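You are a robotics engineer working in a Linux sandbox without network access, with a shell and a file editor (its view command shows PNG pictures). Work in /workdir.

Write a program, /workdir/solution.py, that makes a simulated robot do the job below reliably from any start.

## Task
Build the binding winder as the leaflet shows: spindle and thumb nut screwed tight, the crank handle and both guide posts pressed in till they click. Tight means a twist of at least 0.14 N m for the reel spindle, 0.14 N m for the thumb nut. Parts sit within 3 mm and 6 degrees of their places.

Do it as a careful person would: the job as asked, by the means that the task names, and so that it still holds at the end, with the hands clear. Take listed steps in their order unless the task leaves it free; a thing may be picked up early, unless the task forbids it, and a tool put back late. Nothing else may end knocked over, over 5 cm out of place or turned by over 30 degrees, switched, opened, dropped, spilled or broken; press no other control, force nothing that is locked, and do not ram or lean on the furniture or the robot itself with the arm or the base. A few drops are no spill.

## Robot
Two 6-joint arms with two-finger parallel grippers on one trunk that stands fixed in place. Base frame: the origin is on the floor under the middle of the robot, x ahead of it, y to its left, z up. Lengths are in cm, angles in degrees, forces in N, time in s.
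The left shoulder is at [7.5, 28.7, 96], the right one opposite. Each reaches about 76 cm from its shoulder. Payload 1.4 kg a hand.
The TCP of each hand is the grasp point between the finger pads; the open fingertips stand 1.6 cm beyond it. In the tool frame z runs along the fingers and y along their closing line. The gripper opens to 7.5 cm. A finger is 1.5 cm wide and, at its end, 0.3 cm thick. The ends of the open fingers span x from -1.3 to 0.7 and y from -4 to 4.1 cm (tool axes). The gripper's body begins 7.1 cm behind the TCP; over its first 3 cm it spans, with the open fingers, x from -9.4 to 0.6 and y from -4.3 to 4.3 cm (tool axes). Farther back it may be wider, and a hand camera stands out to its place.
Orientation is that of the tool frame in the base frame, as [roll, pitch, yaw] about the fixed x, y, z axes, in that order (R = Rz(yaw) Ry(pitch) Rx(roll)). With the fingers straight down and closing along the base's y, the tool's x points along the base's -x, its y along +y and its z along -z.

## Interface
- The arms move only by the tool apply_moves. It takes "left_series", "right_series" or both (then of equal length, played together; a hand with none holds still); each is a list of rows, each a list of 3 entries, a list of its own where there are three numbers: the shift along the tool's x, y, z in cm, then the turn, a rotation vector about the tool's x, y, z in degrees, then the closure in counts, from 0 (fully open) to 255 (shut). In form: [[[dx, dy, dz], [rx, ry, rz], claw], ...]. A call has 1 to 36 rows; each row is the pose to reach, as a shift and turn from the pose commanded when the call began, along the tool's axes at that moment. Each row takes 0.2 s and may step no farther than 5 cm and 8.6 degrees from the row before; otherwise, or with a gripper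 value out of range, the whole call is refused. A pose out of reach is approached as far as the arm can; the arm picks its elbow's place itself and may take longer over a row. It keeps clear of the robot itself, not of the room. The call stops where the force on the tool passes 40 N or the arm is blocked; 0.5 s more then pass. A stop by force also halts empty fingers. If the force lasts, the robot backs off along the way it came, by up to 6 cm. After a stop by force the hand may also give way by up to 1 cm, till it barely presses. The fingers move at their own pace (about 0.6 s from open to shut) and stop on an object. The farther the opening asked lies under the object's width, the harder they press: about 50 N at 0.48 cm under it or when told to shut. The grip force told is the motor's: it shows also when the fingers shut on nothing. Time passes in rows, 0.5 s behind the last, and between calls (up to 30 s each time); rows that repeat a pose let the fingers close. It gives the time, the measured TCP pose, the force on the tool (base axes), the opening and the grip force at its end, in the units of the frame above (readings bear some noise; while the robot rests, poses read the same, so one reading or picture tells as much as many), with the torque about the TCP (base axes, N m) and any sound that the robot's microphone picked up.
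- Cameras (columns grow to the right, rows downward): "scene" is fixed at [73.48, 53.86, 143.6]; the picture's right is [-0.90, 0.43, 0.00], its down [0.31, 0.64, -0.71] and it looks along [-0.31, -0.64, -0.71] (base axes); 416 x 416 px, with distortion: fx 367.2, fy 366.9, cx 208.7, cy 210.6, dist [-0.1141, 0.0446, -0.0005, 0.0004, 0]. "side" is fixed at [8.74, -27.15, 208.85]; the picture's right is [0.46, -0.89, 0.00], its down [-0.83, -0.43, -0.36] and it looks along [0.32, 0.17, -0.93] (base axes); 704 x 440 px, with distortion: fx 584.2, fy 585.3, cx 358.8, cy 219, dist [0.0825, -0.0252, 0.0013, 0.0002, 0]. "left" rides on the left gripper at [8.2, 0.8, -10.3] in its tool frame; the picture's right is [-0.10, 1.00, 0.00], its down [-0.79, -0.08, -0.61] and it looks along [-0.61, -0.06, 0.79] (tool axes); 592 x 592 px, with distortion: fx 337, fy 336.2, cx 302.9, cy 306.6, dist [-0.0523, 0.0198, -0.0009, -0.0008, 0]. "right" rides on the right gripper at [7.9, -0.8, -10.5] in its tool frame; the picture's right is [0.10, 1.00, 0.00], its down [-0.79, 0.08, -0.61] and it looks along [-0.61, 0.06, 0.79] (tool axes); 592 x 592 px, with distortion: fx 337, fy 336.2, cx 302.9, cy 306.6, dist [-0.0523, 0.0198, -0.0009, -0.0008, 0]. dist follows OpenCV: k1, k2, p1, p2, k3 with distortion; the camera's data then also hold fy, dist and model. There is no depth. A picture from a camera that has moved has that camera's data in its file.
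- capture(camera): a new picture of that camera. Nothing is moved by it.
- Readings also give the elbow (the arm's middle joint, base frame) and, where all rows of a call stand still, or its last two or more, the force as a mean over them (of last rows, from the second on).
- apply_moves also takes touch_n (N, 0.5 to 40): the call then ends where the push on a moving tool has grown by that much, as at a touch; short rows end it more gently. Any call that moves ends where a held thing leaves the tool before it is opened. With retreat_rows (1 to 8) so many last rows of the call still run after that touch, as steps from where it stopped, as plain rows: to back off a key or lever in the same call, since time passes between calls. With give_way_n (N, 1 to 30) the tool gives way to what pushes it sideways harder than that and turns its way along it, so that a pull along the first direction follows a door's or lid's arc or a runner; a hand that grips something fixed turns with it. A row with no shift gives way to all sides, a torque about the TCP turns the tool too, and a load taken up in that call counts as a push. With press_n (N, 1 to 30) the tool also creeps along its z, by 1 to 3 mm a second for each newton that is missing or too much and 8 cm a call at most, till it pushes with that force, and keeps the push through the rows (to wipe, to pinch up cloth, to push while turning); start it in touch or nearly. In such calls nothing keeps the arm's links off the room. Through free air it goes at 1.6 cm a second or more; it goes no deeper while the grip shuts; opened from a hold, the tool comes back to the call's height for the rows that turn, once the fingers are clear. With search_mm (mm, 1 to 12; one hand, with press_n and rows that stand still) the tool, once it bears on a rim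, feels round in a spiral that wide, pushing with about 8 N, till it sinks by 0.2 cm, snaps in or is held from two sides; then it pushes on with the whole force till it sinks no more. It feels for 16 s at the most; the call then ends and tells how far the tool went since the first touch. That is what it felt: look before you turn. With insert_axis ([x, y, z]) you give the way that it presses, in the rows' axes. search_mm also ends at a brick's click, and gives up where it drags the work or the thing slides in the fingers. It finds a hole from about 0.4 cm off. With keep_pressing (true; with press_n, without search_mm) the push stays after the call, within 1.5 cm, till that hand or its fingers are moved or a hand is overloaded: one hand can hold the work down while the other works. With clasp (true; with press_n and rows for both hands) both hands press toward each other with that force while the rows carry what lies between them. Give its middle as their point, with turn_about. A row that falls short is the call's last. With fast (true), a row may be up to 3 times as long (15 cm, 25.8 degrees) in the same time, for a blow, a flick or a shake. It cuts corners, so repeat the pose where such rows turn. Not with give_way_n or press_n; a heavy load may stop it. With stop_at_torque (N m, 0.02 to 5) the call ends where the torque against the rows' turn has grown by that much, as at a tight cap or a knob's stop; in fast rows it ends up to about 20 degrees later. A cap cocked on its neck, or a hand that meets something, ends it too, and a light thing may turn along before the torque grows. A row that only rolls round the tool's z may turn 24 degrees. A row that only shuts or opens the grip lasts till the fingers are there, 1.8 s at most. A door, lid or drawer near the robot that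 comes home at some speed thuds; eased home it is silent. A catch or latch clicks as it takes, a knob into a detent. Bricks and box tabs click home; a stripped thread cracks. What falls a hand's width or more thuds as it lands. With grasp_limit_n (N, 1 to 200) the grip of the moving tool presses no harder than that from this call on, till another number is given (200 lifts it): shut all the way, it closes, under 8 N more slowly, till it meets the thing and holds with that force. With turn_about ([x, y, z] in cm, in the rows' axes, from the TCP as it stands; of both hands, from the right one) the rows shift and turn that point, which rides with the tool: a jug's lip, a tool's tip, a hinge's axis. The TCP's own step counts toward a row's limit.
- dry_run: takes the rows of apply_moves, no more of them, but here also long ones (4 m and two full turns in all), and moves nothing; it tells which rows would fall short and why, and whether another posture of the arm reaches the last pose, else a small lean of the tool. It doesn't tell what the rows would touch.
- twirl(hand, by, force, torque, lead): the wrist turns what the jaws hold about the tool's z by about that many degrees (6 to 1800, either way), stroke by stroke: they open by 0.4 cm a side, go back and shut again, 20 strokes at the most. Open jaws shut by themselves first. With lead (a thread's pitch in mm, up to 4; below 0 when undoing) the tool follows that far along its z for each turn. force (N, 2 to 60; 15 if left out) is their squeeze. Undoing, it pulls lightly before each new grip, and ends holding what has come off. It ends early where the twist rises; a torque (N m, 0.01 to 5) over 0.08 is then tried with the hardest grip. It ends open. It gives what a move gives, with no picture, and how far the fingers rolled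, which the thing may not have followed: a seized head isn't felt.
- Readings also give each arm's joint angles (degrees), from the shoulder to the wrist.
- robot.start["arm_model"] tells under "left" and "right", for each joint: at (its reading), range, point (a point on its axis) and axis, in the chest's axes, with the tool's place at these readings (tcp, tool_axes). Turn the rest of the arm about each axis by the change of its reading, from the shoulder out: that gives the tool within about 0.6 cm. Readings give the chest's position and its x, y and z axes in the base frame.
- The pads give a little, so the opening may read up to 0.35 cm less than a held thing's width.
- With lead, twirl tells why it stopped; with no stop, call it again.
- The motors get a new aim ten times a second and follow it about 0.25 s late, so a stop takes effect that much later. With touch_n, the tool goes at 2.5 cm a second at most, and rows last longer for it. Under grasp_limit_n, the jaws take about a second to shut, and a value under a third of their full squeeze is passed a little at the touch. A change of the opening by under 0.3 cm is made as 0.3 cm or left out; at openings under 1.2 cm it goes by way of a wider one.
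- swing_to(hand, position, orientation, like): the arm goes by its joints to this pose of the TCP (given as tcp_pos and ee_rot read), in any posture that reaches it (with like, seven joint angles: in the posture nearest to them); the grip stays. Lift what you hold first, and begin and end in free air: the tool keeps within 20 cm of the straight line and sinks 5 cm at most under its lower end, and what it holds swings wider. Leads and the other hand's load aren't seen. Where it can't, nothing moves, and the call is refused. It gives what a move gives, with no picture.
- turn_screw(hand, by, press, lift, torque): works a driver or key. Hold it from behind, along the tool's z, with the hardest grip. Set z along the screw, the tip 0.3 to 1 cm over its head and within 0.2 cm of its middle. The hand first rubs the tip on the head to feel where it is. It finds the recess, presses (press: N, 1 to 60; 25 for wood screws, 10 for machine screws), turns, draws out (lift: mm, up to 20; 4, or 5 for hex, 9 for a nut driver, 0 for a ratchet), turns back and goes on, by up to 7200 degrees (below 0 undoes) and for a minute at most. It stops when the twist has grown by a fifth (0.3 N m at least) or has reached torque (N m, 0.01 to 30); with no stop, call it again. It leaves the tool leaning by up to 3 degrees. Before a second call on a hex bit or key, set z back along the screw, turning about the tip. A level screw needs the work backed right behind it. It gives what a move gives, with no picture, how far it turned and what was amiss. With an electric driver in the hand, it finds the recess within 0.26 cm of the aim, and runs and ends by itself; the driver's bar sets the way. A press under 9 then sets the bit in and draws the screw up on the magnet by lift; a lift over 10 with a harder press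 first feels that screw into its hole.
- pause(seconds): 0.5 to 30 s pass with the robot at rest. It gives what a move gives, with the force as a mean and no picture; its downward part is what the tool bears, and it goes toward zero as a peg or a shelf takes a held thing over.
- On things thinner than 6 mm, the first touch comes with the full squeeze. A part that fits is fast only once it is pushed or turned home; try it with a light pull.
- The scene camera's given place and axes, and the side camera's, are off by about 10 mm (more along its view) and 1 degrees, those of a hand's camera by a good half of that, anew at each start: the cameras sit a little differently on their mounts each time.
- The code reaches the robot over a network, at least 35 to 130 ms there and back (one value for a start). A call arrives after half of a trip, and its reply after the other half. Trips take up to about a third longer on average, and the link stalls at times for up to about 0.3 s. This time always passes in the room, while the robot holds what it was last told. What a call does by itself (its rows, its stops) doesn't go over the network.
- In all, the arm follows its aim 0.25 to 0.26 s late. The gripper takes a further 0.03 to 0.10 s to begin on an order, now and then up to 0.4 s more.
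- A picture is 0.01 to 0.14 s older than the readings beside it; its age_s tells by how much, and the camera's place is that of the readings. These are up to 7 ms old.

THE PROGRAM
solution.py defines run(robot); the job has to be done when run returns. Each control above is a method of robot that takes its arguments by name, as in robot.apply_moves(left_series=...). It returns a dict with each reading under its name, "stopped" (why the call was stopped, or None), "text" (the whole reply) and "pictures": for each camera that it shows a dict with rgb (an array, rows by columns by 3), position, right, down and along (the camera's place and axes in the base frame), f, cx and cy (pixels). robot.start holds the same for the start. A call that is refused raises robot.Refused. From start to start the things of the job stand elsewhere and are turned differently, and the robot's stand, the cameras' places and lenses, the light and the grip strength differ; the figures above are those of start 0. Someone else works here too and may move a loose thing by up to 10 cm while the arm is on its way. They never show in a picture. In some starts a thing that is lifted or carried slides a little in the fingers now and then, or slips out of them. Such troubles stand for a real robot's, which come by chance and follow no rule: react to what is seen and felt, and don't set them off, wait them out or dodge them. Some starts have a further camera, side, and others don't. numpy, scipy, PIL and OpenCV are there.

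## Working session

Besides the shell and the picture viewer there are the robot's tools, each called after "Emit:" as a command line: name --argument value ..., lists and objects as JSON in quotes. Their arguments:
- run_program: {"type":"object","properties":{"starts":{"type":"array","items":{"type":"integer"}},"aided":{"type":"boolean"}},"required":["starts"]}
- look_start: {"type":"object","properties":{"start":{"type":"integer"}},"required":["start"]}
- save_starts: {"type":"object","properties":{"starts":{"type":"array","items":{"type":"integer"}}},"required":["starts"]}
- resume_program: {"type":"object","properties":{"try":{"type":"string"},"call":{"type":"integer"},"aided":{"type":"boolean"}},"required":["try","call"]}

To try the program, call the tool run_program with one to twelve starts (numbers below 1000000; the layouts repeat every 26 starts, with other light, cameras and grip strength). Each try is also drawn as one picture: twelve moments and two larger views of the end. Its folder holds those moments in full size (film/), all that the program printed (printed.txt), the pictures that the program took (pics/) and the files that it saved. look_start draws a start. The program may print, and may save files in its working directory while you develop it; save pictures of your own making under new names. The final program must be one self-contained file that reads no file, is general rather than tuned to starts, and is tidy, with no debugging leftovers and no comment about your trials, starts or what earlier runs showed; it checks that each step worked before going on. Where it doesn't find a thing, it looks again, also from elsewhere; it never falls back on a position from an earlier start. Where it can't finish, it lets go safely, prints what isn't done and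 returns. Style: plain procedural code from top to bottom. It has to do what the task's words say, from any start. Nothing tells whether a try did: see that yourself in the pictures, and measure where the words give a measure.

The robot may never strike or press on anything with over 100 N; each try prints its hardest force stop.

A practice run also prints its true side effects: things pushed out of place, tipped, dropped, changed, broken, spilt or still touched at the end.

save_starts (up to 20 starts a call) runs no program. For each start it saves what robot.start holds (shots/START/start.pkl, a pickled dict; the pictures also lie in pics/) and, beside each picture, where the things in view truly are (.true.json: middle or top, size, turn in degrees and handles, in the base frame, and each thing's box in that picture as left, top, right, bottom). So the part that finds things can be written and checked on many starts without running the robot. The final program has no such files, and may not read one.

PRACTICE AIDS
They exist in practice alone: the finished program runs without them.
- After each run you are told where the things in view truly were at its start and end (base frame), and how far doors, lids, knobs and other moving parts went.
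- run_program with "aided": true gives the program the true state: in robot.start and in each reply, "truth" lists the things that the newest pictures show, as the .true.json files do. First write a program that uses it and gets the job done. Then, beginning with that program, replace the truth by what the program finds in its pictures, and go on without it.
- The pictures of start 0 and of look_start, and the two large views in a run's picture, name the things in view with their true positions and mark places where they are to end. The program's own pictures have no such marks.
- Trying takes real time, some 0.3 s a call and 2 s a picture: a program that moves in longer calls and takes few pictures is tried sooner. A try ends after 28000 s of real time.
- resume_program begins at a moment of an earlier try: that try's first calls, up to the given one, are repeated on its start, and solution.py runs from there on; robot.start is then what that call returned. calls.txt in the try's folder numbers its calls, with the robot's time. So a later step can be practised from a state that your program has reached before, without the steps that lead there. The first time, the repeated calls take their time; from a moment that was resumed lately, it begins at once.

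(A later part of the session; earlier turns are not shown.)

```bash
cd /workdir && cat src/c_shapes.py src/d_grid.py src/e_fit.py
```

```text
# ---------------------------------------------------------------- shapes

def circle(radius, z, x=0.0, y=0.0, count=16):
    a = np.arange(count) * 2 * np.pi / count
    return np.column_stack([x + radius * np.cos(a), y + radius * np.sin(a), np.full(count, z)])


def corners(x, y, z):
    return np.array([[a, b, c] for a in x for b in y for c in z], float)


def hull(points):
    """A convex body: its faces' planes, its vertices and its bounding ball."""
    points = np.asarray(points, float)
    middle = (points.min(0) + points.max(0)) / 2
    return SimpleNamespace(planes=np.unique(ConvexHull(points).equations.round(5), axis=0), points=points,
                           middle=middle, radius=norm(points - middle).max())


def skin(body, spacing):
    """Points all over a convex body, about that far apart."""
    points = [body.points]
    for triangle in body.points[ConvexHull(body.points).simplices]:
        n = int(2 * norm(triangle - np.roll(triangle, 1, 0)).max() / spacing) + 1
        points.append(np.array([(i, j, n - i - j) for i in range(n + 1) for j in range(n + 1 - i)]) @ triangle / n)
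    points = np.vstack(points)
    return points[np.unique(np.round(points / spacing), axis=0, return_index=True)[1]]


def shape(cones=(), holes=(), box=None):
    """Cones are (r0, r1, z0, z1, x, y), holes (r, z, x, y); a box is its length, width and height."""
    cones = [tuple(c) + (0, 0)[:6 - len(c)] for c in cones]
    bodies = [hull(np.vstack([circle(r0, z0, x, y), circle(r1, z1, x, y)])) for r0, r1, z0, z1, x, y in cones]
    if box:
        bodies.append(hull(corners((-box[0] / 2, box[0] / 2), (-box[1] / 2, box[1] / 2), (0, box[2]))))
    rims = {(r, z, x, y) for r0, r1, z0, z1, x, y in cones for r, z in ((r0, z0), (r1, z1))}
    rims |= {tuple(h) + (0, 0)[:4 - len(h)] for h in holes}
    surface = np.vstack([skin(body, 1.5) for body in bodies])
    rough = np.unique(np.vstack([surface] + [body.points for body in bodies]), axis=0)
    return SimpleNamespace(cones=cones, rims=sorted(rims), box=box, bodies=bodies, top=rough[:, 2].max(), skin=surface, rough=rough,
                           weight=surface.mean(0) * UP)


BASE_TOP = 2.7
STUD = np.array([4.5, 0, BASE_TOP])
POST_HOLES = np.array([[-6.0, 2.5, BASE_TOP], [-10.0, -2.5, BASE_TOP]])
BLOCK_SEATS = np.array([[x, 0, .6] for x in (-4.2, 0, 4.2)])
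SOCKET = np.array([4.5, 0, 2.05])
SHAPES = {
    "base": shape([(.4, .4, BASE_TOP, 3.95, *STUD[:2]), (.4, .3, 3.95, 4.1, *STUD[:2])],
                  [(.37, BASE_TOP, *hole[:2]) for hole in POST_HOLES], (26, 13.6, BASE_TOP)),
    "block": shape([], [(.33, 1.8, *seat[:2]) for seat in BLOCK_SEATS], (13, 4.5, 1.8)),
    "spindle": shape([(1.8, 1.8, 0, 1.6), (1.8, 1.6, 1.6, 1.8), (.6, .6, 1.8, 10.7), (.32, .32, 10.7, 11.95)], [(.4, 0)]),
    "spacer": shape([(2, 2, 0, .9)], [(.62, .9), (.62, 0)]),
    "teal": shape([(5.6, 5.6, 0, .33), (1.5, 1.5, .33, 1.58)], [(.6, 1.58), (.6, 0)]),
    "roll": shape([(2.8, 2.8, 0, 5.8)], [(1.63, 5.8), (1.63, 0)]),
    "cream": shape([(1.5, 1.5, 0, .88), (5.62, 5.62, .88, 1.16), (1.35, 1.35, 1.16, 2.38), (.78, .78, 1.16, SOCKET[2], *SOCKET[:2])],
                   [(.6, 2.38), (.28, SOCKET[2], *SOCKET[:2])]),
    "socket": shape([(.78, .78, 1.16, SOCKET[2], *SOCKET[:2])], [(.28, SOCKET[2], *SOCKET[:2])]),
    "nut": shape([(1, 1, 0, .5), (1.45, 1.45, .5, 1.45)], [(.37, 1.45), (.37, 0)]),
    "crank": shape([(.15, .26, 0, .15), (.26, .26, .15, .75), (.7, .94, .75, 3.3), (.94, .58, 3.3, 3.63)]),
    "post": shape([(.35, .35, 0, 1.2), (.7, .7, 1.2, 10.65), (.7, .52, 10.65, 10.92)]),
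}
SHAPES["socket"].bodies = SHAPES["cream"].bodies

# One finger, with its pad at y = 0, and the rest of the hand; all in the tool frame.
FINGER = [hull([(-.6, 0, 1.55), (.55, 0, 1.55), (-.6, .3, 1.55), (.55, .3, 1.55), (-2.6, .9, -.8), (.6, .9, -.8),
                (-5.1, 0, -3.5), (-5.1, 2.3, -3.5), (-5.1, 0, -6.2), (-5.1, 3.0, -6.2), (.8, 0, -6.2), (.8, 3.0, -6.2), (.8, 2.6, -5)]),
          hull([(-5.1, y, z) for y in (0, 2.6) for z in (-3.5, -7.1)] + [(-9.4, y, z) for y in (0, 2.6) for z in (-5.3, -7.1)])]
FINGERS = {1: FINGER, -1: [hull(body.points * [1, -1, 1]) for body in FINGER]}
PALM = [hull(corners((-9.4, .8), (-4.4, 4.4), (-8.8, -6.2))),
        hull(np.vstack([circle(3.1, z, -4.4, count=8) for z in (-8.8, -20)])),
        hull(corners((-1.5, 7), (-1.2, 1.2), (-12.8, -12))),
        hull(corners((-1.1, 1.1), (-2.1, 2.1), (-1.1, 1.1)) @ spin(1, 37.6) + (8.4, 0, -12.2))]
FINGER_SKIN = np.vstack([skin(body, 1.2) for body in FINGER] + [body.points for body in FINGER])
PALM_SKIN = np.vstack([skin(body, spacing) for body, spacing in zip(PALM, (1.2, 1.6, 1.2, 1.2))] + [PALM[3].points])
PAD = np.array([0, 0, 1.0])
SIGHT_LINE = np.linspace([8, 0, -10.4], PAD, 12)[:-3]


def hand_bodies(T, gap, camera=True):
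    fingers = [(T @ pose((0, s * gap / 2, 0)), body) for s in (1, -1) for body in FINGERS[s]]
    return fingers + [(T, body) for body in PALM[:4 if camera else 2]]


def hand_skin(gap):
    finger = FINGER_SKIN + [0, gap / 2, 0]
    return np.vstack([finger, finger * [1, -1, 1], PALM_SKIN])


def blocked(points, eye, bodies, margin):
    """Which points lie behind one of the convex bodies, grown by margin, as seen from eye."""
    hidden = np.zeros(len(points), bool)
    way = unit(points - eye)
    for T, body in bodies:
        middle = carry(T, body.middle) - eye
        k = np.nonzero(~hidden & (middle @ middle - np.maximum(way @ middle, 0) ** 2 < (body.radius + .5) ** 2))[0]
        if len(k):
            normals = body.planes[:, :3] @ T[:3, :3].T
            near = (points[k] - T[:3, 3]) @ normals.T + body.planes[:, 3] - margin
            rate = (eye - points[k]) @ normals.T
            t = -near / np.where(np.abs(rate) < 1e-9, 1e-9, rate)
            hidden[k] = np.where(rate < 0, t, 0).max(1).clip(0) < np.where(rate >= 0, t, 1).min(1).clip(max=1)
    return hidden


def outline(form, eye, spacing):
    """Points on the edges of a shape as seen from eye, and the edges' directions; all in the shape's frame."""
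    points, ways = [], []

    def add_line(a, b):
        count = int(norm(b - a) / spacing) + 1
        points.append(a + np.outer((np.arange(count) + .5) / count, b - a))
        ways.append(np.tile(unit(b - a), (count, 1)))

    for r, z, x, y in form.rims:
        ring = circle(r, z, x, y, int(np.clip(6.3 * r / spacing, 10, 90)))
        points.append(ring)
        ways.append(np.cross(UP, ring - (x, y, z)) / r)
    for r0, r1, z0, z1, x, y in form.cones:
        level = eye[:2] - (x, y)
        edge_on = (r0 + (r1 - r0) * (eye[2] - z0) / (z1 - z0)) / max(norm(level), 1e-6)
        if abs(edge_on) < 1:
            for a in np.radians(heading(level)) + np.arccos(edge_on) * np.array([1, -1]):
                out = np.array([np.cos(a), np.sin(a), 0])
                add_line(r0 * out + (x, y, z0), r1 * out + (x, y, z1))
    if form.box:
        c = form.bodies[-1].points
        for i, j in [(i, i + bit) for i in range(8) for bit in (1, 2, 4) if not i & bit]:
            add_line(c[i], c[j])
    points, ways = np.vstack(points), np.vstack(ways)
    seen = ~blocked(points, eye, [(np.eye(4), body) for body in form.bodies], -.01)
    return points[seen], ways[seen]


# ---------------------------------------------------------------- cameras and the mat's grid

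def make_view(picture):
    U, _, V = np.linalg.svd(np.column_stack([picture["right"], picture["down"], picture["along"]]))
    K = np.array([[picture["f"], 0, picture["cx"]], [0, picture.get("fy", picture["f"]), picture["cy"]], [0, 0, 1.0]])
    return SimpleNamespace(T=pose(picture["position"], U @ V), K=K, dist=np.array(picture.get("dist", np.zeros(5)), float),
                           rgb=picture["rgb"], smooth=cv2.GaussianBlur(picture["rgb"].astype(np.float32), (0, 0), 1.0))


def project(view, points, T=None):
    """Pixels of world points; what lies behind or far beside the camera lands outside the picture."""
    T = view.T if T is None else T
    c = (np.asarray(points, float) - T[:3, 3]) @ T[:3, :3]
    x, y = c[..., 0] / np.maximum(c[..., 2], 1e-3), c[..., 1] / np.maximum(c[..., 2], 1e-3)
    k1, k2, p1, p2, k3 = view.dist
    r2 = np.minimum(x * x + y * y, 2.2)
    g = 1 + r2 * (k1 + r2 * (k2 + r2 * k3))
    bent = np.stack([x * g + 2 * p1 * x * y + p2 * (r2 + 2 * x * x), y * g + p1 * (r2 + 2 * y * y) + 2 * p2 * x * y], -1)
    return np.where(c[..., 2:] > 1, np.clip(bent, -5, 5), -5) * view.K[[0, 1], [0, 1]] + view.K[:2, 2]


def rays(view, pixels):
    flat = cv2.undistortPointsIter(np.asarray(pixels, float).reshape(-1, 1, 2), view.K, view.dist, None, None, (3, 20, 1e-9))
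    return np.column_stack([flat.reshape(-1, 2), np.ones(len(flat))])


def drop(T, directions, z=MAT_Z):
    """Where camera rays meet a level plane."""
    d = directions @ T[:3, :3].T
    return T[:2, 3] + d[:, :2] * ((z - T[2, 3]) / np.minimum(d[:, 2], -.02))[:, None]


def in_picture(view, pixels, margin=3):
    return ((pixels > margin) & (pixels < np.array(view.rgb.shape[1::-1]) - 1 - margin)).all(-1)


def pick_pixels(image, pixels):
    flat = np.asarray(pixels, np.float32).reshape(-1, 2)
    padded = np.resize(flat, (len(flat) // 1024 + 1, 1024, 2))
    values = cv2.remap(image, padded, None, cv2.INTER_LINEAR, borderMode=cv2.BORDER_REPLICATE)
    return values.reshape((-1,) + image.shape[2:])[:len(flat)].reshape(pixels.shape[:-1] + image.shape[2:])


def is_blue(colours):
    r, g, b = np.moveaxis(colours, -1, 0)
    return (b > 1.28 * r + 3) & (b > 1.13 * g) & (g > 1.08 * r)


def grid_points(view):
    """Points on the mat's light lines, and the lines' directions there."""
    blue = cv2.morphologyEx(is_blue(view.smooth).astype(np.uint8), cv2.MORPH_CLOSE, np.ones((3, 3), np.uint8))
    inside = cv2.erode(blue, np.ones((7, 7), np.uint8), borderValue=0) > 0
    if inside.sum() < 500:
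        return np.zeros((0, 2)), np.zeros((0, 2))
    light = np.log(view.rgb.astype(np.float32).sum(2) + 30)
    gx, gy, xx, xy, yy = (gaussian_filter(light, 1.4, order=o) for o in ((0, 1), (1, 0), (0, 2), (1, 1), (2, 0)))
    angle = .5 * np.arctan2(-2 * gaussian_filter(xy * inside, 2.5), -gaussian_filter((xx - yy) * inside, 2.5))
    nx, ny = np.cos(angle), np.sin(angle)
    ridge = -(xx * nx * nx + 2 * xy * nx * ny + yy * ny * ny)
    offset = (gx * nx + gy * ny) / np.maximum(ridge, 1e-9)
    y, x = np.nonzero(inside & (np.abs(offset) < .55) & (ridge > max(.004, 2.5 * np.median(np.abs(ridge[inside])))))
    if len(x) < 50:
        return np.zeros((0, 2)), np.zeros((0, 2))
    points = np.column_stack([x + (nx * offset)[y, x], y + (ny * offset)[y, x]])
    some = points[::1 + len(points) // 3000]
    reach, near = cKDTree(points).query(some, 9)
    centred = points[near] - points[near].mean(1, keepdims=True)
    spread, way = np.linalg.eigh(np.einsum("nki,nkj->nij", centred, centred) / 9)
    straight = (spread[:, 0] < .12) & (reach[:, -1] < 9)
    return some[straight], way[straight, :, 1]


def whole_cells(view, T):
    """By how many cells the camera must shift for the mat's border to fit, and how clear that is."""
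    shift, clear = np.zeros(2), np.zeros(2)
    cells = np.array([0, -1, 1, -2, 2])
    for a in (0, 1):
        along = np.arange(-MAT_HALF[1 - a], MAT_HALF[1 - a], .25)
        X = np.zeros((5, 2, 2, len(along), 3)) + [*world.mat, MAT_Z]
        X[..., 1 - a] += along
        X[..., a] += (np.outer([-1, 1], MAT_HALF[a] + np.array([-.45, .45])) - CELL * cells[:, None, None])[..., None]
        pixels = project(view, X, T)
        blue, seen = is_blue(pick_pixels(view.smooth, pixels)), in_picture(view, pixels).all(2)
        score = (seen * (1 * (blue[:, :, 0] & ~blue[:, :, 1]) - blue[:, :, 1])).sum((1, 2)) - 3 * np.abs(cells)
        shift[a], clear[a] = CELL * cells[np.argmax(score)], np.diff(np.sort(score))[-1]
    return shift, clear


def locate_on_grid(view, rough):
    """The camera's pose and its covariance from the grid alone, or None. A rough start is first searched around."""
    pixels, way = grid_points(view)
    if len(pixels) < 40:
        return None
    at, along, across = rays(view, pixels), rays(view, pixels + way), rays(view, pixels + way[:, ::-1] * [1, -1])
    spot = drop(view.T, at)
    keep = (norm(drop(view.T, across) - spot) < CELL / 7) & (np.abs(spot - world.mat) < MAT_HALF + (9 if rough else -1.5)).all(1)
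    at, along, across = at[keep], along[keep], across[keep]
    if len(at) < (300 if rough else 40):
        return None
    n, origin, d = np.arange(len(at)), world.mat + [CELL / 2, 0], np.zeros(6)

    def slants(turn):
        T = nudged(view.T, np.r_[turn, 0, 0, 0])
        a, b = drop(T, along) - drop(T, at), drop(T, across) - drop(T, at)
        axis = (np.abs(a[:, 1]) < np.abs(a[:, 0])).astype(int)
        return np.degrees(np.arctan(a[n, axis] / (b[n, axis] + 1e-12))), axis

    if rough:
        d[:3] = least_squares(lambda turn: np.r_[slants(turn)[0], turn] / 3, d[:3], loss="cauchy").x
    slant, axis = slants(d[:3])
    good = np.abs(slant) < 8
    if good.sum() < 30:
        return None
    if rough:
        spot = drop(nudged(view.T, d), at)
        weight = good / (1 + (norm(spot - np.median(spot[good], axis=0)) / 8) ** 2)
        lifts = np.arange(-2.5, 2.51, .1)
        waves = weight * np.exp(2j * np.pi / CELL * np.outer(1 + lifts / (view.T[2, 3] - MAT_Z), (spot - view.T[:2, 3])[n, axis]))
        waves = np.column_stack([waves[:, axis == a].sum(1) for a in (0, 1)])
        best = np.argmax(np.abs(waves).sum(1))
        d[3:5] = (origin - view.T[:2, 3] - np.angle(waves[best]) * CELL / 2 / np.pi + CELL / 2) % CELL - CELL / 2
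        d[5] = lifts[best]

    def misses(d):
        T = nudged(view.T, d)
        spot = drop(T, at)
        off = ((spot - origin)[n, axis] + CELL / 2) % CELL - CELL / 2
        return (off / np.maximum(np.abs((drop(T, across) - spot)[n, axis]), 1e-3))[good]

    loose = np.array([3, 3, 3, 1.5, 1.5, 1.5]) * (1 if rough else .3)
    for scale in (3, 1.5, .6):
        fit = least_squares(lambda d: np.r_[misses(d) / scale, d / loose], d, loss="cauchy", max_nfev=15)
        d = fit.x
    if np.mean(np.abs(misses(d)) < 1) < .75:
        return None
    clear = np.full(2, np.inf)
    if rough:
        shift, clear = whole_cells(view, nudged(view.T, d))
        d[3:5] += shift
    lines = fit.jac[:-6]
    return nudged(view.T, d), np.linalg.inv(lines.T @ lines / 8 + np.diag(1 / (3 * loose) ** 2)), clear


def camera_model(hand, q, side, x):
    return true_tool(hand, q, side, x) @ camera_mount(hand, x)


def camera_slopes(hand, q, side):
    """The modelled camera poses, and how they move with each error parameter."""
    x = world.arm[hand].error
    T = camera_model(hand, q, side, x)
    slopes = [gap_between(camera_model(hand, q, side, x + e * 1e-4), T) / 1e-4 for e in np.eye(len(x))]
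    return T, np.stack(slopes, -1)


def joint_scatter(slopes):
    """The covariance of the camera's pose that no calibration removes."""
    J = slopes[..., :6] * JOINT_NOISE
    return J @ np.swapaxes(J, -1, -2) + np.diag([.02] * 3 + [.012] * 3) ** 2


def calibrate(hand):
    """Fits the arm's error model to all the pictures located so far."""
    arm = world.arm[hand]
    q, side, T, cov = (np.array(column) for column in zip(*arm.sights))
    for _ in range(3 if len(q) < 12 else 1):
        model, slopes = camera_slopes(hand, q, side)
        white = np.linalg.inv(np.linalg.cholesky(cov + joint_scatter(slopes)))
        miss, A = (white @ gap_between(T, model)[..., None])[..., 0], white @ slopes
        step = np.zeros(30)
        weight = np.ones(len(q))
        for _ in range(4):
            normal = np.einsum("n,nki,nkj->ij", weight, A, A) + np.diag(ERROR_SPREAD ** -2)
            step = np.linalg.solve(normal, np.einsum("n,nki,nk->i", weight, A, miss) + (ERROR_MEAN - arm.error) / ERROR_SPREAD ** 2)
            weight = 1 / (1 + ((miss - A @ step) ** 2).sum(1) / 25)
        arm.error, arm.spread = arm.error + step, np.linalg.inv(normal)


def glance(hand):
    """Takes a hand picture, placed by the joint readings alone."""
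    view = make_view(world.robot.capture(camera=hand)["pictures"][hand])
    note(tag=view)
    view.hand, view.T = hand, tool(hand) @ camera_mount(hand, world.arm[hand].error)
    view.hands = {h: (tool(h), world.arm[h].gap) for h in HANDS}
    return view


def look(hand):
    """Takes a hand picture and locates it, which refines the arm's calibration."""
    arm, view = world.arm[hand], glance(hand)
    model, slopes = camera_slopes(hand, arm.q, arm.side)
    doubt = slopes @ arm.spread @ slopes.T
    rough = np.sqrt(np.diag(doubt))[:3].max() > .25
    view.T = model
    found = locate_on_grid(view, rough) or (None if rough else locate_on_grid(view, True))
    view.located = found is not None
    if found:
        T, cov, clear = found
        sure = np.sqrt(np.diag(doubt))[3:5] < .45
        T[:2, 3] -= sure * CELL * np.round((T[:2, 3] - model[:2, 3]) / CELL)
        view.located = (sure | (clear > 12)).all()
    if view.located:
        if np.sqrt(np.diag(cov))[:3].max() < .3:
            arm.sights.append((arm.q, arm.side, T, cov))
            calibrate(hand)
            model, slopes = camera_slopes(hand, arm.q, arm.side)
        prior = 2 * joint_scatter(slopes) + slopes @ arm.spread @ slopes.T
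        pull = np.linalg.solve(prior + cov, gap_between(T, model))
        view.T = nudged(model, prior @ pull)
        arm.slack = 2 * JOINT_NOISE ** 2 * (slopes[:, :6].T @ pull)
    else:
        view.T = tool(hand) @ camera_mount(hand, arm.error)
    view.hands[hand] = view.T @ inv(camera_mount(hand, arm.error)), arm.gap
    return view


# ---------------------------------------------------------------- fitting shapes to pictures

def form_of(name):
    return SHAPES[name.rstrip("12")]


def place_of(name):
    """A thing's pose in the world, also while a hand holds it."""
    for hand, arm in world.arm.items():
        if arm.held == name:
            return tool(hand) @ arm.grip
    return world.things[name]


def moved_to(name, T):
    """Records a thing's pose. What stands in the base or the block goes along with it."""
    box = form_of(name).box
    if box and name in world.things:
        back = inv(world.things[name])
        for other, place in world.things.items():
            x, y, z = (back @ place)[:3, 3]
            if abs(x) < box[0] / 2 and abs(y) < box[1] / 2 and z > .4:
                world.things[other] = T @ back @ place
    world.things[name] = T


def bodies_except(*names):
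    return [(place_of(name), body) for name in world.things if name not in names for body in form_of(name).bodies]


def edges_for(view, name, T):
    """The outline of a thing at T, with its points a few pixels apart in the view."""
    eye, form = view.T[:3, 3], form_of(name)
    return outline(form, carry(inv(T), eye), max(norm(eye - T[:3, 3]) / view.K[0, 0] * 4, .5 if form.box else 0))


def visible_edges(view, name, T):
    """Edge points of a thing at T that the view shows: in the thing's frame, as pixels, and the edges' normals."""
    eye, (local, ways) = view.T[:3, 3], edges_for(view, name, T)
    points = carry(T, local)
    pixels = project(view, points)
    along = project(view, points + .05 * ways @ T[:3, :3].T) - pixels
    k = np.nonzero(in_picture(view, pixels, 8) & (norm(along) > 1e-4))[0]
    k = k[~blocked(points[k], eye, [b for hand, (S, gap) in view.hands.items() for b in hand_bodies(S, gap, hand != view.hand)], .1)]
    k = k[~blocked(points[k], eye, bodies_except(name, "cream" * (name == "socket")), -.06)]
    return local[k], pixels[k], unit(along[k])[:, ::-1] * [1, -1]


def exposure(name, T, views):
    """How much of a thing at T the views would show, counted in whole outlines."""
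    return sum(len(visible_edges(view, name, T)[0]) / max(len(edges_for(view, name, T)[0]), 1) for view in views)


def contrast(view, pixels, normals):
    """How sharply the colour changes across an edge at these pixels, relative to the brightness."""
    a, b = pick_pixels(view.smooth, pixels + normals), pick_pixels(view.smooth, pixels - normals)
    return norm(a - b) / (norm(a + b) / 2 + 60)


def find_edges(view, pixels, normals, reach):
    """How far along each normal the nearest clear edge lies, and how clear it is (0 to 1)."""
    steps = np.arange(-reach - .5, reach + .51, .5)
    across = pixels[:, None] + steps[:, None] * normals[:, None]
    along = 1.5 * normals[:, None, ::-1] * [1, -1]
    sharp = sum(contrast(view, across + k * along, normals[:, None]) for k in (-1, 0, 1)) / 3
    left, middle, right = sharp[:, :-2], sharp[:, 1:-1], sharp[:, 2:]
    score = ((middle >= left) & (middle > right)) * np.minimum(middle, .2 + .2 * middle) * np.exp(-(steps[1:-1] / reach) ** 2)
    n, k = np.arange(len(pixels)), score.argmax(1)
    fine = .25 * (left - right)[n, k] / np.minimum((left - 2 * middle + right)[n, k], -1e-9)
    return steps[k + 1] + fine.clip(-.25, .25), (score[n, k] > 0) * np.clip((middle[n, k] - .025) / .08, 0, 1)


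def frame_in(view, hand):
    return np.eye(4) if hand is None else view.hands[hand][0]


def edge_scores(name, T, candidates, views, step, hand=None):
    """How well the edges agree at each of several poses near T, which lie about step apart."""
    score = np.zeros(len(candidates))
    for view in views:
        F = frame_in(view, hand)
        local, _, normals = visible_edges(view, name, F @ T)
        if len(local):
            k = slice(None, None, len(local) // 120 + 1)
            pixels = project(view, carry(F @ candidates, local[k]))
            width = max(1.5, .6 * step * view.K[0, 0] / norm((F @ T)[:3, 3] - view.T[:3, 3]))
            score += np.minimum(contrast(view, pixels, width * normals[k]), .3).mean(1) * min(1, 2 * exposure(name, F @ T, [view]))
    return score


def fit_pose(name, T, views, spread, hand=None, reaches=(6, 4, 3, 2, 2), about=None):
    """Fits a thing's pose (in the tool frame, if hand is given) to the edges in the views.

    spread tells how far it may be from T, as a turn about the point `about` on its axis and a shift.
    Returns the pose and the share of its outline that was found. The holding hand's own camera is not
    trusted for the distance: a seventh unknown takes up the size at which it sees the thing."""
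    pivot = pose((0, 0, form_of(name).top / 2 if about is None else about))
    start, d, share = T @ pivot, np.zeros(7), 0
    prior = np.diag(np.r_[spread, .6] ** -2.0)
    for reach in reaches:
        trials, found = nudged(start, d[:6] + np.eye(7, 6, -1) * 1e-3) @ inv(pivot), []
        for view in views:
            F = frame_in(view, hand)
            sight = unit(start[:3, 3] - (inv(F) @ view.T)[:3, 3]) * (view.hand == hand)
            seen = F @ pose(d[6] * sight) @ trials
            local, pixels, normals = visible_edges(view, name, seen[0])
            if len(local) > 3:
                rows = (((project(view, carry(seen[1:], local)) - pixels) * normals).sum(-1) / 1e-3).T
                found.append((np.column_stack([rows, rows[:, 3:] @ sight]), *find_edges(view, pixels, normals, reach),
                              np.full(len(local), min(1, (60 if hand is None else 25) / len(local)))))
        if not found:
            return trials[0], 0
        A, miss, clear, count = (np.concatenate(column) for column in zip(*found))
        step = np.zeros(7)
        for scale in (reach / 2, reach / 3, reach / 3):
            weight = .5 * clear / (1 + ((miss - A @ step) / scale) ** 2) ** 2
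            step = np.linalg.solve((A.T * weight) @ A + prior, A.T @ (weight * miss) - prior @ d)
        d = d + step
        share = np.average((clear > .3) & (np.abs(miss - A @ step) < 1.2), weights=count)
    return nudged(start, d[:6]) @ inv(pivot), share


def fit_nearby(name, T, views, spread, content):
    """Like fit_pose. A fit can cling to the wrong edges, so one whose share is under content is tried again from places around."""
    best = fit_pose(name, T, views, spread)
    for step in np.vstack([circle(.6, 0, count=6), circle(1.2, 0, count=10)]) if best[1] < content else ():
        other, share = fit_pose(name, shifted(T, step), views, spread)
        if share > best[1] + .05:
            best = other, share
    return best
```

```bash
cd /workdir && cat src/f_space.py src/h_plan.py
```

```text
# ---------------------------------------------------------------- free space and ways through it

MAP_STEP, MAP_CORNER, MAP_SIZE = .25, np.array([-10.0, -90.0]), np.array([480, 720])
MAP = MAP_CORNER + MAP_STEP * np.moveaxis(np.indices(MAP_SIZE), 0, -1)
MARGINS = np.array([0, .25, .5, 1, 1.5, 2.25], np.float32)
AZIMUTHS = np.arange(-180, 180, 10.0)
PARKED = np.array([42, -8, 100, 72, 0, 0.0])
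JOINT_RANGE = np.array([[-95, -40, 28, -85, -70, -112], [95, 100, 160, 85, 70, 112]])


def map_cells(points):
    cells = np.clip(np.rint((points[..., :2] - MAP_CORNER) / MAP_STEP).astype(int), 0, MAP_SIZE - 1)
    return cells[..., 0], cells[..., 1]


def table_heights(*without):
    """The heights of the table and of the things that rest on it."""
    heights = (MAT_Z - .3 * (np.abs(MAP - world.mat) > MAT_HALF).any(-1) - 3 * (MAP[..., 0] < world.mat[0] - 20.2)).astype(np.float32)
    for T, body in bodies_except(*without, *(arm.held for arm in world.arm.values())):
        points = carry(T, body.points)
        cells = cv2.convexHull(np.rint((points[:, :2] - MAP_CORNER) / MAP_STEP * 16).astype(np.int32)[:, ::-1].copy())
        heights = np.maximum(heights, cv2.fillConvexPoly(np.zeros_like(heights), cells, float(points[:, 2].max()), shift=4))
    return heights


def relief(*without):
    """The heights that the arms keep above, grown sideways by each of the margins."""
    x, ahead, aside = MAP[..., 0], MAP[..., 0] - world.mat[0], np.abs(MAP[..., 1] - world.mat[1])
    leaflet = (aside < 27) * np.clip((ahead - MAT_HALF[0] - 1) * 1.5, 0, 28)
    beside_mat = 35 * ((aside > MAT_HALF[1] + 6) & (ahead > 8))
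    own_shelf = (x < 18) * 12 + (x < 11) * 20
    heights = np.maximum(table_heights(*without), MAT_Z + np.max([leaflet, beside_mat, own_shelf, 0 * x + world.unseen], axis=0))
    discs = [cv2.getStructuringElement(cv2.MORPH_ELLIPSE, (2 * int(m / MAP_STEP) + 1,) * 2) for m in MARGINS]
    return np.stack([cv2.dilate(heights.astype(np.float32), disc) for disc in discs], -1)


def clearance(ground, points):
    return np.minimum(MARGINS, points[..., 2:].astype(np.float32) - ground[map_cells(points)]).max(-1)


def link_skin(hand, q):
    """Points round the forearm and the wrist."""
    elbow, wrist, neck = np.moveaxis(chain(hand, q)[1][..., 2:5, None, :], -3, 0)
    middles = np.concatenate([elbow + (wrist - elbow) * np.array([[0, .25, .5, .7, .85]]).T, wrist + (neck - wrist) * np.array([[0, .33, .67, 1]]).T], -2)
    ball = 4.5 * unit(np.vstack([np.eye(3), -np.eye(3), circle(1, -1, count=6)]))
    return (middles[..., None, :] + ball).reshape(middles.shape[:-2] + (-1, 3))


def arm_skin(hand, q, gap=None):
    """Points on the arm, the hand and what it holds."""
    arm = world.arm[hand]
    points = hand_skin(arm.gap if gap is None else gap)
    if arm.held:
        points = np.vstack([points, carry(arm.grip, form_of(arm.held).skin)])
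    return np.concatenate([carry(true_tool(hand, q, 0, arm.error), points), link_skin(hand, q)], -2)


def apart(hand, points, claimed=()):
    """How near these points of an arm come to the other arm, as it stands and in the postures claimed for it."""
    other = arm_skin(OTHER[hand], np.array([world.arm[OTHER[hand]].q, *claimed]))
    return np.minimum(cKDTree(other.reshape(-1, 3)).query(points, distance_upper_bound=8)[0].min(-1), 8)


def joint_line(*postures):
    return np.vstack([np.linspace(a, b, int(np.abs(b - a).max() / 2) + 2)[k > 0:] for k, (a, b) in enumerate(zip(postures, postures[1:]))])


def route(hand, goal, gap, detours=150):
    """A joint path to goal that keeps clear of everything, over it where needed; None if there is none."""
    start, ground = world.arm[hand].q, relief()
    ends = arm_skin(hand, np.array([start, goal]), gap)
    if apart(hand, ends[1]) < 4:
        return None
    at_ends, least_apart = clearance(ground, ends).min(1, keepdims=True), min(6, apart(hand, ends).min() - .3)

    def is_free(*postures):
        points = arm_skin(hand, joint_line(*postures), gap)
        wanted = np.minimum(1.4, (at_ends - .55 + .3 * norm(points[:, None] - ends)).min(1))
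        return (clearance(ground, points) >= wanted).all() and apart(hand, points).min() > least_apart

    tucked = [np.r_[q[0], PARKED[1:4], q[4:]] for q in (start, goal)]
    ways = [(start, goal)]
    for lift in (5, 10, 16, 24, 34):
        a, b = (np.array([q[0], max(q[1] - lift, min(q[1], -25)), *q[2:]]) for q in (start, goal))
        ways += [(start, a, b, goal)] + [(start, a, *tucked, b, goal)] * (lift > 12)
    for way in ways:
        if is_free(*way):
            return joint_line(*way)
    swerves = np.random.default_rng(0).normal([0, -10, 0, 0, 0, 0], [7, 10, 16, 16, 12, 14], (detours, 6))
    vias = [next((via for via in np.clip(end + swerves, *JOINT_RANGE) if is_free(end, via) and is_free(via, tuck)), None)
            for end, tuck in zip((start, goal), tucked)]
    if vias[0] is None or vias[1] is None or not is_free(*tucked):
        return None
    return joint_line(start, vias[0], *([] if is_free(*vias) else tucked), vias[1], goal)


def travel(hand, goal, opening=None, strict=True):
    """Takes the arm through free air to these joint readings, with the fingers as narrow as they may be on the way."""
    arm = world.arm[hand]
    gap = arm.gap if opening is None else min(arm.gap, opening)
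    path = route(hand, goal, gap)
    if path is None and not is_parked(OTHER[hand]) and world.arm[OTHER[hand]].held is None:
        park(OTHER[hand])
        path = route(hand, goal, gap)
    if path is None:
        raise Trouble("no free way for the " + hand + " arm")
    rows = paced(hand, path, 2.6 if arm.held else 3.8)
    if opening is not None:
        opening = np.where(np.arange(len(rows)) < len(rows) - 4, min(arm.opening, opening), opening)
    if not drive(hand, rows, opening) and (strict or world.halted):
        raise Trouble("the " + hand + " arm was stopped on its way")


def parking(hand):
    return PARKED * [SIDE[hand], 1, 1, 1, 1, 1]


def is_parked(hand):
    return np.abs(world.arm[hand].q - parking(hand)).max() < 4


def park(hand):
    if not is_parked(hand):
        travel(hand, parking(hand))


def strain(q, room):
    """How awkward a posture is."""
    return np.where(room > .3, 3 * np.exp(-room / 5) + (q[..., 4] / 60) ** 2 + (q[..., 5] / 110) ** 2, np.inf)


def viewpoints(hand, point, distance, azimuth, pitch, claimed=()):
    """Joint readings from which the hand's camera sees a point, the best first, with their costs."""
    D, A, P = (a.ravel() for a in np.meshgrid(distance * np.array([1, 1.2, 1.5, 1.9]), AZIMUTHS, np.arange(-30, 61, 10.0)))
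    R = tool_axes(A, P)
    sight = R @ spin(1, -18)[:, 2]
    T = pose(point - D[:, None] * sight - R @ world.arm[hand].mount[:3, 3], R)
    q, room = joints_for(hand, T)
    aside = np.abs(wrap(A[:, None] - np.atleast_1d(azimuth))).min(1)
    cost = strain(q, room - 2) + (aside / 30) ** 2 + ((P - pitch) / 20) ** 2 + 4 * (D / distance - 1)
    order, ground, found = np.argsort(cost)[:np.isfinite(cost).sum()], relief(), []
    for k in (order[first:first + 100] for first in range(0, len(order), 100)):
        points = arm_skin(hand, q[k], 7.5)
        distances = apart(hand, points, claimed)
        free = (clearance(ground, points).min(-1) > 1.6) & (distances > world.arms_apart)
        found += [(cost[i] + (8 - d) / 2, q[i], point - D[i] * sight[i]) for i, d in zip(k[free], distances[free])]
        if len(found) > 40:
            break
    return sorted(found, key=lambda f: f[0])


def look_at(hand, points, names, azimuth, pitch, distance, claimed=()):
    """Takes the hand's camera to where it sees these points of the named things well, and looks. Returns that view in a list, or none."""
    points, other = np.reshape(points, (-1, 3)), OTHER[hand]
    in_front = hand_bodies(tool(other), world.arm[other].gap) + bodies_except(*names)
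    found = viewpoints(hand, points.mean(0), distance, azimuth, pitch, claimed)
    for _, q, _ in sorted(found, key=lambda f: f[0] + 25 * blocked(points, f[2], in_front, .1).mean())[:6]:
        if route(hand, q, world.arm[hand].gap, 40) is not None:
            travel(hand, q, 7.5, strict=False)
            view = look(hand)
            return [view] if in_picture(view, project(view, points.mean(0)), 60) else []
    return []


def way_off(T):
    """The direction nearest to straight up in which open fingers leave what is between them."""
    return unit(UP - T[..., :3, 1] * T[..., 2:3, 1])


def above(hand, T, gap, least=2.5):
    """The nearest pose from which the hand can travel: straight over T or, for an empty hand, also back from it."""
    ground, steps = relief(), np.arange(0, 16, .5)
    up, back = way_off(T), -T[:3, 2]
    ways = np.array([up] if world.arm[hand].held else [up, unit(up + back), back, unit(back - up * (back @ up - .3))])
    poses = pose(steps[:, None] * ways[:, None]) @ T
    q, room = joints_for(hand, poses)
    ease = np.minimum(clearance(ground, arm_skin(hand, q, gap)).min(-1), 1.5)
    usable = np.logical_and.accumulate((room >= np.minimum(.2, room[:, :1])) & (ease >= np.minimum(ease[:, :1], .25) - .01), 1)
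    worth = 10 * ease + 3 * np.minimum(steps, least) - .3 * steps - .5 * np.arange(len(ways))[:, None]
    return poses[np.unravel_index(np.where(usable, worth, -np.inf).argmax(), worth.shape)]


def rise(hand, least=2.5):
    glide(hand, above(hand, tool(hand), world.arm[hand].gap, least), 1.0)


# ---------------------------------------------------------------- places and holds

# The leaflet's steps. For each part: what it goes on and where it sits on that; then, as heights over that seat,
# where it first meets what it goes on, the rims that it has to pass, and where it comes to rest under its own weight.
STEPS = {"spindle": SimpleNamespace(on="base", at=STUD, meets=1.4, rims=[1.35], rests=.75),
         "spacer": SimpleNamespace(on="spindle", at=1.95 * UP, meets=10.1, rims=[10.05, 8.85], rests=0),
         "teal": SimpleNamespace(on="spindle", at=2.85 * UP, meets=9.2, rims=[9.15, 7.95], rests=0),
         "roll": SimpleNamespace(on="spindle", at=3.2 * UP, meets=8.85, rims=[1.25], rests=0),
         "cream": SimpleNamespace(on="spindle", at=8.2 * UP, meets=3.9, rims=[3.8, 2.6, .88], rests=0),
         "nut": SimpleNamespace(on="spindle", at=10.75 * UP, meets=1.25, rims=[1.25], rests=.8),
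         "crank": SimpleNamespace(on="cream", at=SOCKET - .75 * UP, meets=.75, rims=[.72], rests=.2),
         "post1": SimpleNamespace(on="base", at=POST_HOLES[0] - 1.2 * UP, meets=1.2, rims=[1.2], rests=.2),
         "post2": SimpleNamespace(on="base", at=POST_HOLES[1] - 1.2 * UP, meets=1.2, rims=[1.2], rests=.2)}
THREADED, PRESSED, FLAT = ("spindle", "nut"), ("crank", "post1", "post2"), ("spacer", "teal", "cream", "nut")
HOVER = 2.2

# Where a part may be gripped: its width there, the height on its axis, and what speaks against it.
# For flat parts, the height is that of the face which the fingertips must stay above.
GRIPS = {"spindle": [(1.2, 4, 0), (1.2, 6.5, .2), (1.2, 9.3, .6), (3.6, 1.15, 1)], "roll": [(5.6, 3.6, 0), (5.6, 4.8, .5)],
         "crank": [(1.8, 2.4, 0)], "post": [(1.4, 9.3, 0), (1.4, 6.5, .3)],
         "spacer": [(4, 0, 0)], "teal": [(3.1, .33, 0)], "cream": [(2.8, 1.16, 0)], "nut": [(2.95, .15, 0)]}
# For things that can lie: the slope of the axis from upright, and the place on it that stays at a known height.
LYING = {"spindle": (98, .9, 1.88), "crank": (84.5, 2.3, .85), "post": (90, 6, .7), "roll": (90, 2.9, 2.8), "nut": (90, 1, 1.45)}


def lying(name, yaw):
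    """A thing lying on a level top, its axis toward yaw, its stoutest place over the origin."""
    slope, along, height = LYING[name.rstrip("12")]
    return pose(height * UP, spin(2, yaw) @ spin(1, slope)) @ pose(-along * UP)


def seat_of(name):
    return world.things[STEPS[name].on] @ pose(STEPS[name].at)


def goals_for(name):
    """Where a part may be let go: (pose, the rise needed over it, cost). A ring may slide down the last of the spindle alone."""
    step = STEPS[name]
    drops = [step.rests] if step.rests else [d for d in (0, 1, 2, 3, 4.5) if d < step.meets - 2]
    return [(shifted(seat_of(name), d * UP), step.meets + HOVER - d, .6 * (d - drops[0])) for d in drops]


def holds_on(name, elbow_room):
    """The ways to grip a part, each with its tool poses all round the part's axis, in the part's frame."""
    found, form = [], form_of(name)
    for width, height, cost in GRIPS[name.rstrip("12")]:
        for pitch in np.arange(-10 if name == "cream" else -35, 63, 2.5) if name in FLAT else np.arange(-150, 151, 5.0):
            lean = np.radians(pitch)
            level = height + (name in FLAT) * (.2 + .55 * (np.cos(lean) + abs(np.sin(lean))))
            hold = SimpleNamespace(width=width, opening=min(7.5, width + 2 * elbow_room), pitch=pitch, height=level, across=True,
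                                   cost=cost + (pitch / 90) ** 2, poses=pose(level * UP, tool_axes(AZIMUTHS, pitch)) @ pose(-PAD))
            points = carry(inv(hold.poses[0]), form.skin)
            depth = [(carry(inv(T), points) @ body.planes[:, :3].T + body.planes[:, 3]).max(1).min()
                     for T, body in hand_bodies(np.eye(4), hold.opening)]
            if min(depth[:4]) > .08 and min(depth[4:]) > .5:
                found.append(hold)
    for turn in (90, -90) if name in ("crank", "roll") else ():
        found.append(SimpleNamespace(width=form.top, opening=min(7.5, form.top + 2 * elbow_room), pitch=turn, height=form.top / 2, across=False,
                                     cost=4, poses=pose(form.top / 2 * UP, spin(2, AZIMUTHS) @ spin(0, turn)) @ pose(-PAD)))
    return found


def pose_costs(hand, poses, gap, ground, rise, spare=0.0):
    """How awkward it is to have the tool at these poses and to rise from them; infinite where it can't be done."""
    q, room = joints_for(hand, poses)
    room = np.minimum(room, joints_for(hand, pose(rise * way_off(poses)) @ poses)[1])
    cost = strain(q, room - spare) + (poses[..., 2, 1] / .25) ** 2
    cost += 4 * ((poses[..., 0, 3] < 42) & (SIDE[hand] * poses[..., 1, 3] < -24))
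    for T in world.arm[hand].shunned:
        cost += 3 * ((norm(poses[..., :3, 3] - T[:3, 3]) < 5) & ((poses[..., :3, :3] * T[:3, :3]).sum((-1, -2)) > 2.8))
    k = np.nonzero(cost < 12)
    if len(k[0]):
        points = hand_skin(gap)
        comfort = np.clip(.25 + .15 * (norm(points[:, [0, 2]] - [0, 1.5]) - .6), .25, 1.5)
        ease = np.minimum((clearance(ground, carry(poses[k], points)) / comfort).min(-1), clearance(ground, link_skin(hand, q[k])).min(-1))
        hidden = clearance(ground, carry(poses[k], SIGHT_LINE)).min(-1) < 0
        cost[k] += np.where(ease > .28, 6 * (1 - np.minimum(ease, 1)) ** 2 + 1.5 * hidden, np.inf)
    return np.where(cost < 12, cost, np.inf)


def hold_costs(holds, stops, ground):
    """For each hand, hold, stop and azimuth: the cost of holding a part there. A stop is (pose, rise, cost)."""
    table = np.zeros((2, len(holds), len(stops), len(AZIMUTHS)))
    for gap in {hold.opening for hold in holds}:
        k = [i for i, hold in enumerate(holds) if hold.opening == gap]
        poses, own = np.array([holds[i].poses for i in k]), np.array([holds[i].cost for i in k])
        for h, hand in enumerate(HANDS):
            for s, (T, rise, cost) in enumerate(stops):
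                table[h, k, s] = pose_costs(hand, T @ poses, gap, ground, rise, .7) + cost + own[:, None] / 2
    return table


def free_spots(name, ground):
    """Stops at which a part can be put down on the mat for a new grip."""
    spots, kind = [], name.rstrip("12")
    ahead, aside = (a.ravel() for a in np.meshgrid(np.arange(-14, 15, 2.0), np.arange(-34, 35, 2.0)))
    points = np.column_stack([ahead + world.mat[0], aside + world.mat[1], 0 * ahead + MAT_Z])
    starts = [] if name in PRESSED else [pose()]
    if kind in LYING and tilt(place_of(name)) > 30 or name in PRESSED:
        starts += [lying(name, yaw) for yaw in range(0, 360, 30)]
    for start in starts:
        footprint = carry(start, form_of(name).skin)[:, :2] + points[:, None, :2]
        on_mat = (np.abs(footprint - world.mat) < MAT_HALF - 2).all((1, 2))
        free = points[on_mat & (ground[map_cells(footprint)][..., -1] < MAT_Z + .01).all(1)]
        for wish in ((40, 0), (50, 0), (42, 22), (42, -20), (52, 24), (50, -24)) if len(free) else ():
            T = shifted(start, free[np.argmin(norm(free[:, :2] - wish))])
            spots += [T] * all(np.abs(T - other).max() > .1 for other in spots)
    return [(T, 3, 0) for T in spots]


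def best_move(name, holds, aims, ground, goals, later):
    """The first pick and place on the best way to one of the goals, by way of the mat where one grip won't do.

    The aims tell how far askew and how much too high the fingers may come. With later, the ground as it will be
    in the part's turn, the first move has to end on the mat."""
    place = world.things[name]
    pivot = carry(place, holds[0].height * UP)
    starts = [(shifted(turned(place, pivot, skew * UP), high * UP), 3, abs(skew) / 15 + 4 * high) for skew, high in aims]
    start = hold_costs(holds, starts, ground).reshape(2, len(holds), -1)
    end = hold_costs(holds, goals, ground if later is None else later).min((2, 3))
    stops, total = goals, start.min(2) + end + (0 if later is None else np.inf)
    if total.min() > 9 and np.isfinite(start.min()):
        both = ground if later is None else np.maximum(ground, later)
        spots = free_spots(name, both)
        each = hold_costs(holds, spots, both).min(3)
        flat = each.reshape(end.size, len(spots))
        onward = (flat + end.reshape(-1, 1)).min(0) + 6
        onward = np.minimum(onward, ((flat[:, :, None] + flat[:, None]).min(0) + onward + 6).min(1, initial=np.inf))
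        by_mat = start.min(2) + (each + onward).min(2, initial=np.inf)
        if by_mat.min() < total.min():
            stops, total = [(T, rise, cost) for (T, rise, _), cost in zip(spots, onward) if np.isfinite(cost)], by_mat
    h, i = np.unravel_index(total.argmin(), total.shape)
    s, a = divmod(start[h, i].argmin(), len(AZIMUTHS))
    return SimpleNamespace(hand=HANDS[h], hold=holds[i], pick=inv(place) @ starts[s][0] @ holds[i].poses[a],
                           stops=stops, final=stops is goals, cost=total.min())


def plan_move(name, goals, later=None):
    """The best move. Where room is short the fingers open less or grip higher; the crank they can also swing round as they shut."""
    ways = [(0, .8, [(0, 0)]), (3, .4, [(0, 0), (0, .33)])]
    ways += [(5, 1.3, [(skew, high) for skew in (-40, -20, 20, 40) for high in (0, .33)])] * (name == "crank")
    best, ground = None, relief(name)
    for penalty, elbow_room, aims in ways:
        if best is None or best.cost > penalty + 11:
            plan = best_move(name, holds_on(name, elbow_room), aims, ground, goals, later)
            plan.cost += penalty
            best = plan if best is None or plan.cost < best.cost else best
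    return best


def plan_ahead(name):
    """A move to make now, if the steps before a part's own would shut it in; otherwise None."""
    present = world.things
    world.things = dict(present)
    for earlier in list(STEPS)[:list(STEPS).index(name)]:
        world.things[earlier] = seat_of(earlier)
    goals, later = goals_for(name), relief(name)
    waiting = plan_move(name, goals).cost
    world.things = present
    plan = plan_move(name, goals, later) if waiting > 12 else None
    return plan if plan and plan.cost + 2 < waiting else None


def plan_place(hand, stops):
    """The best of the stops for the part as it really lies in the hand, and the tool's pose there; None if none will do."""
    arm = world.arm[hand]
    if not stops:
        return None
    poses = np.array([T @ pose(R=spin(2, AZIMUTHS)) @ inv(arm.grip) for T, _, _ in stops])
    ground = relief()
    costs = np.array([pose_costs(hand, each, arm.hold.opening, ground, rise) + cost for each, (_, rise, cost) in zip(poses, stops)])
    if not np.isfinite(costs).any():
        return None
    s, a = np.unravel_index(costs.argmin(), costs.shape)
    return stops[s][0], poses[s, a]


def plan_strokes(name, angle, widest):
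    """The hand, the hold and the first tool pose of an easy clockwise stroke, as long as can be up to angle."""
    T, holds = world.things[name], holds_on(name, .8)
    table = hold_costs(holds, [(T, 1, 0)], relief(name))[:, :, 0, ::-1]
    table += np.array([5 * widest * (hold.width < 2) for hold in holds])[:, None]
    best = (-np.inf, None)
    for h, i, a in zip(*np.nonzero(np.isfinite(table))):
        costs = np.roll(table[h, i], -a)[:min(20, int(angle / 10) + 2)]
        steps = np.arange(len(costs))
        worth = (10 * steps / (1 + steps / 25) - 8 * np.maximum.accumulate(costs))[1:]
        if worth.max() > best[0]:
            best = (worth.max(), SimpleNamespace(hand=HANDS[h], hold=holds[i], tool=T @ holds[i].poses[-1 - a], by=10.0 * (1 + worth.argmax())))
    if best[1] is None:
        raise Trouble("no hand can turn the " + name)
    return best[1]
```

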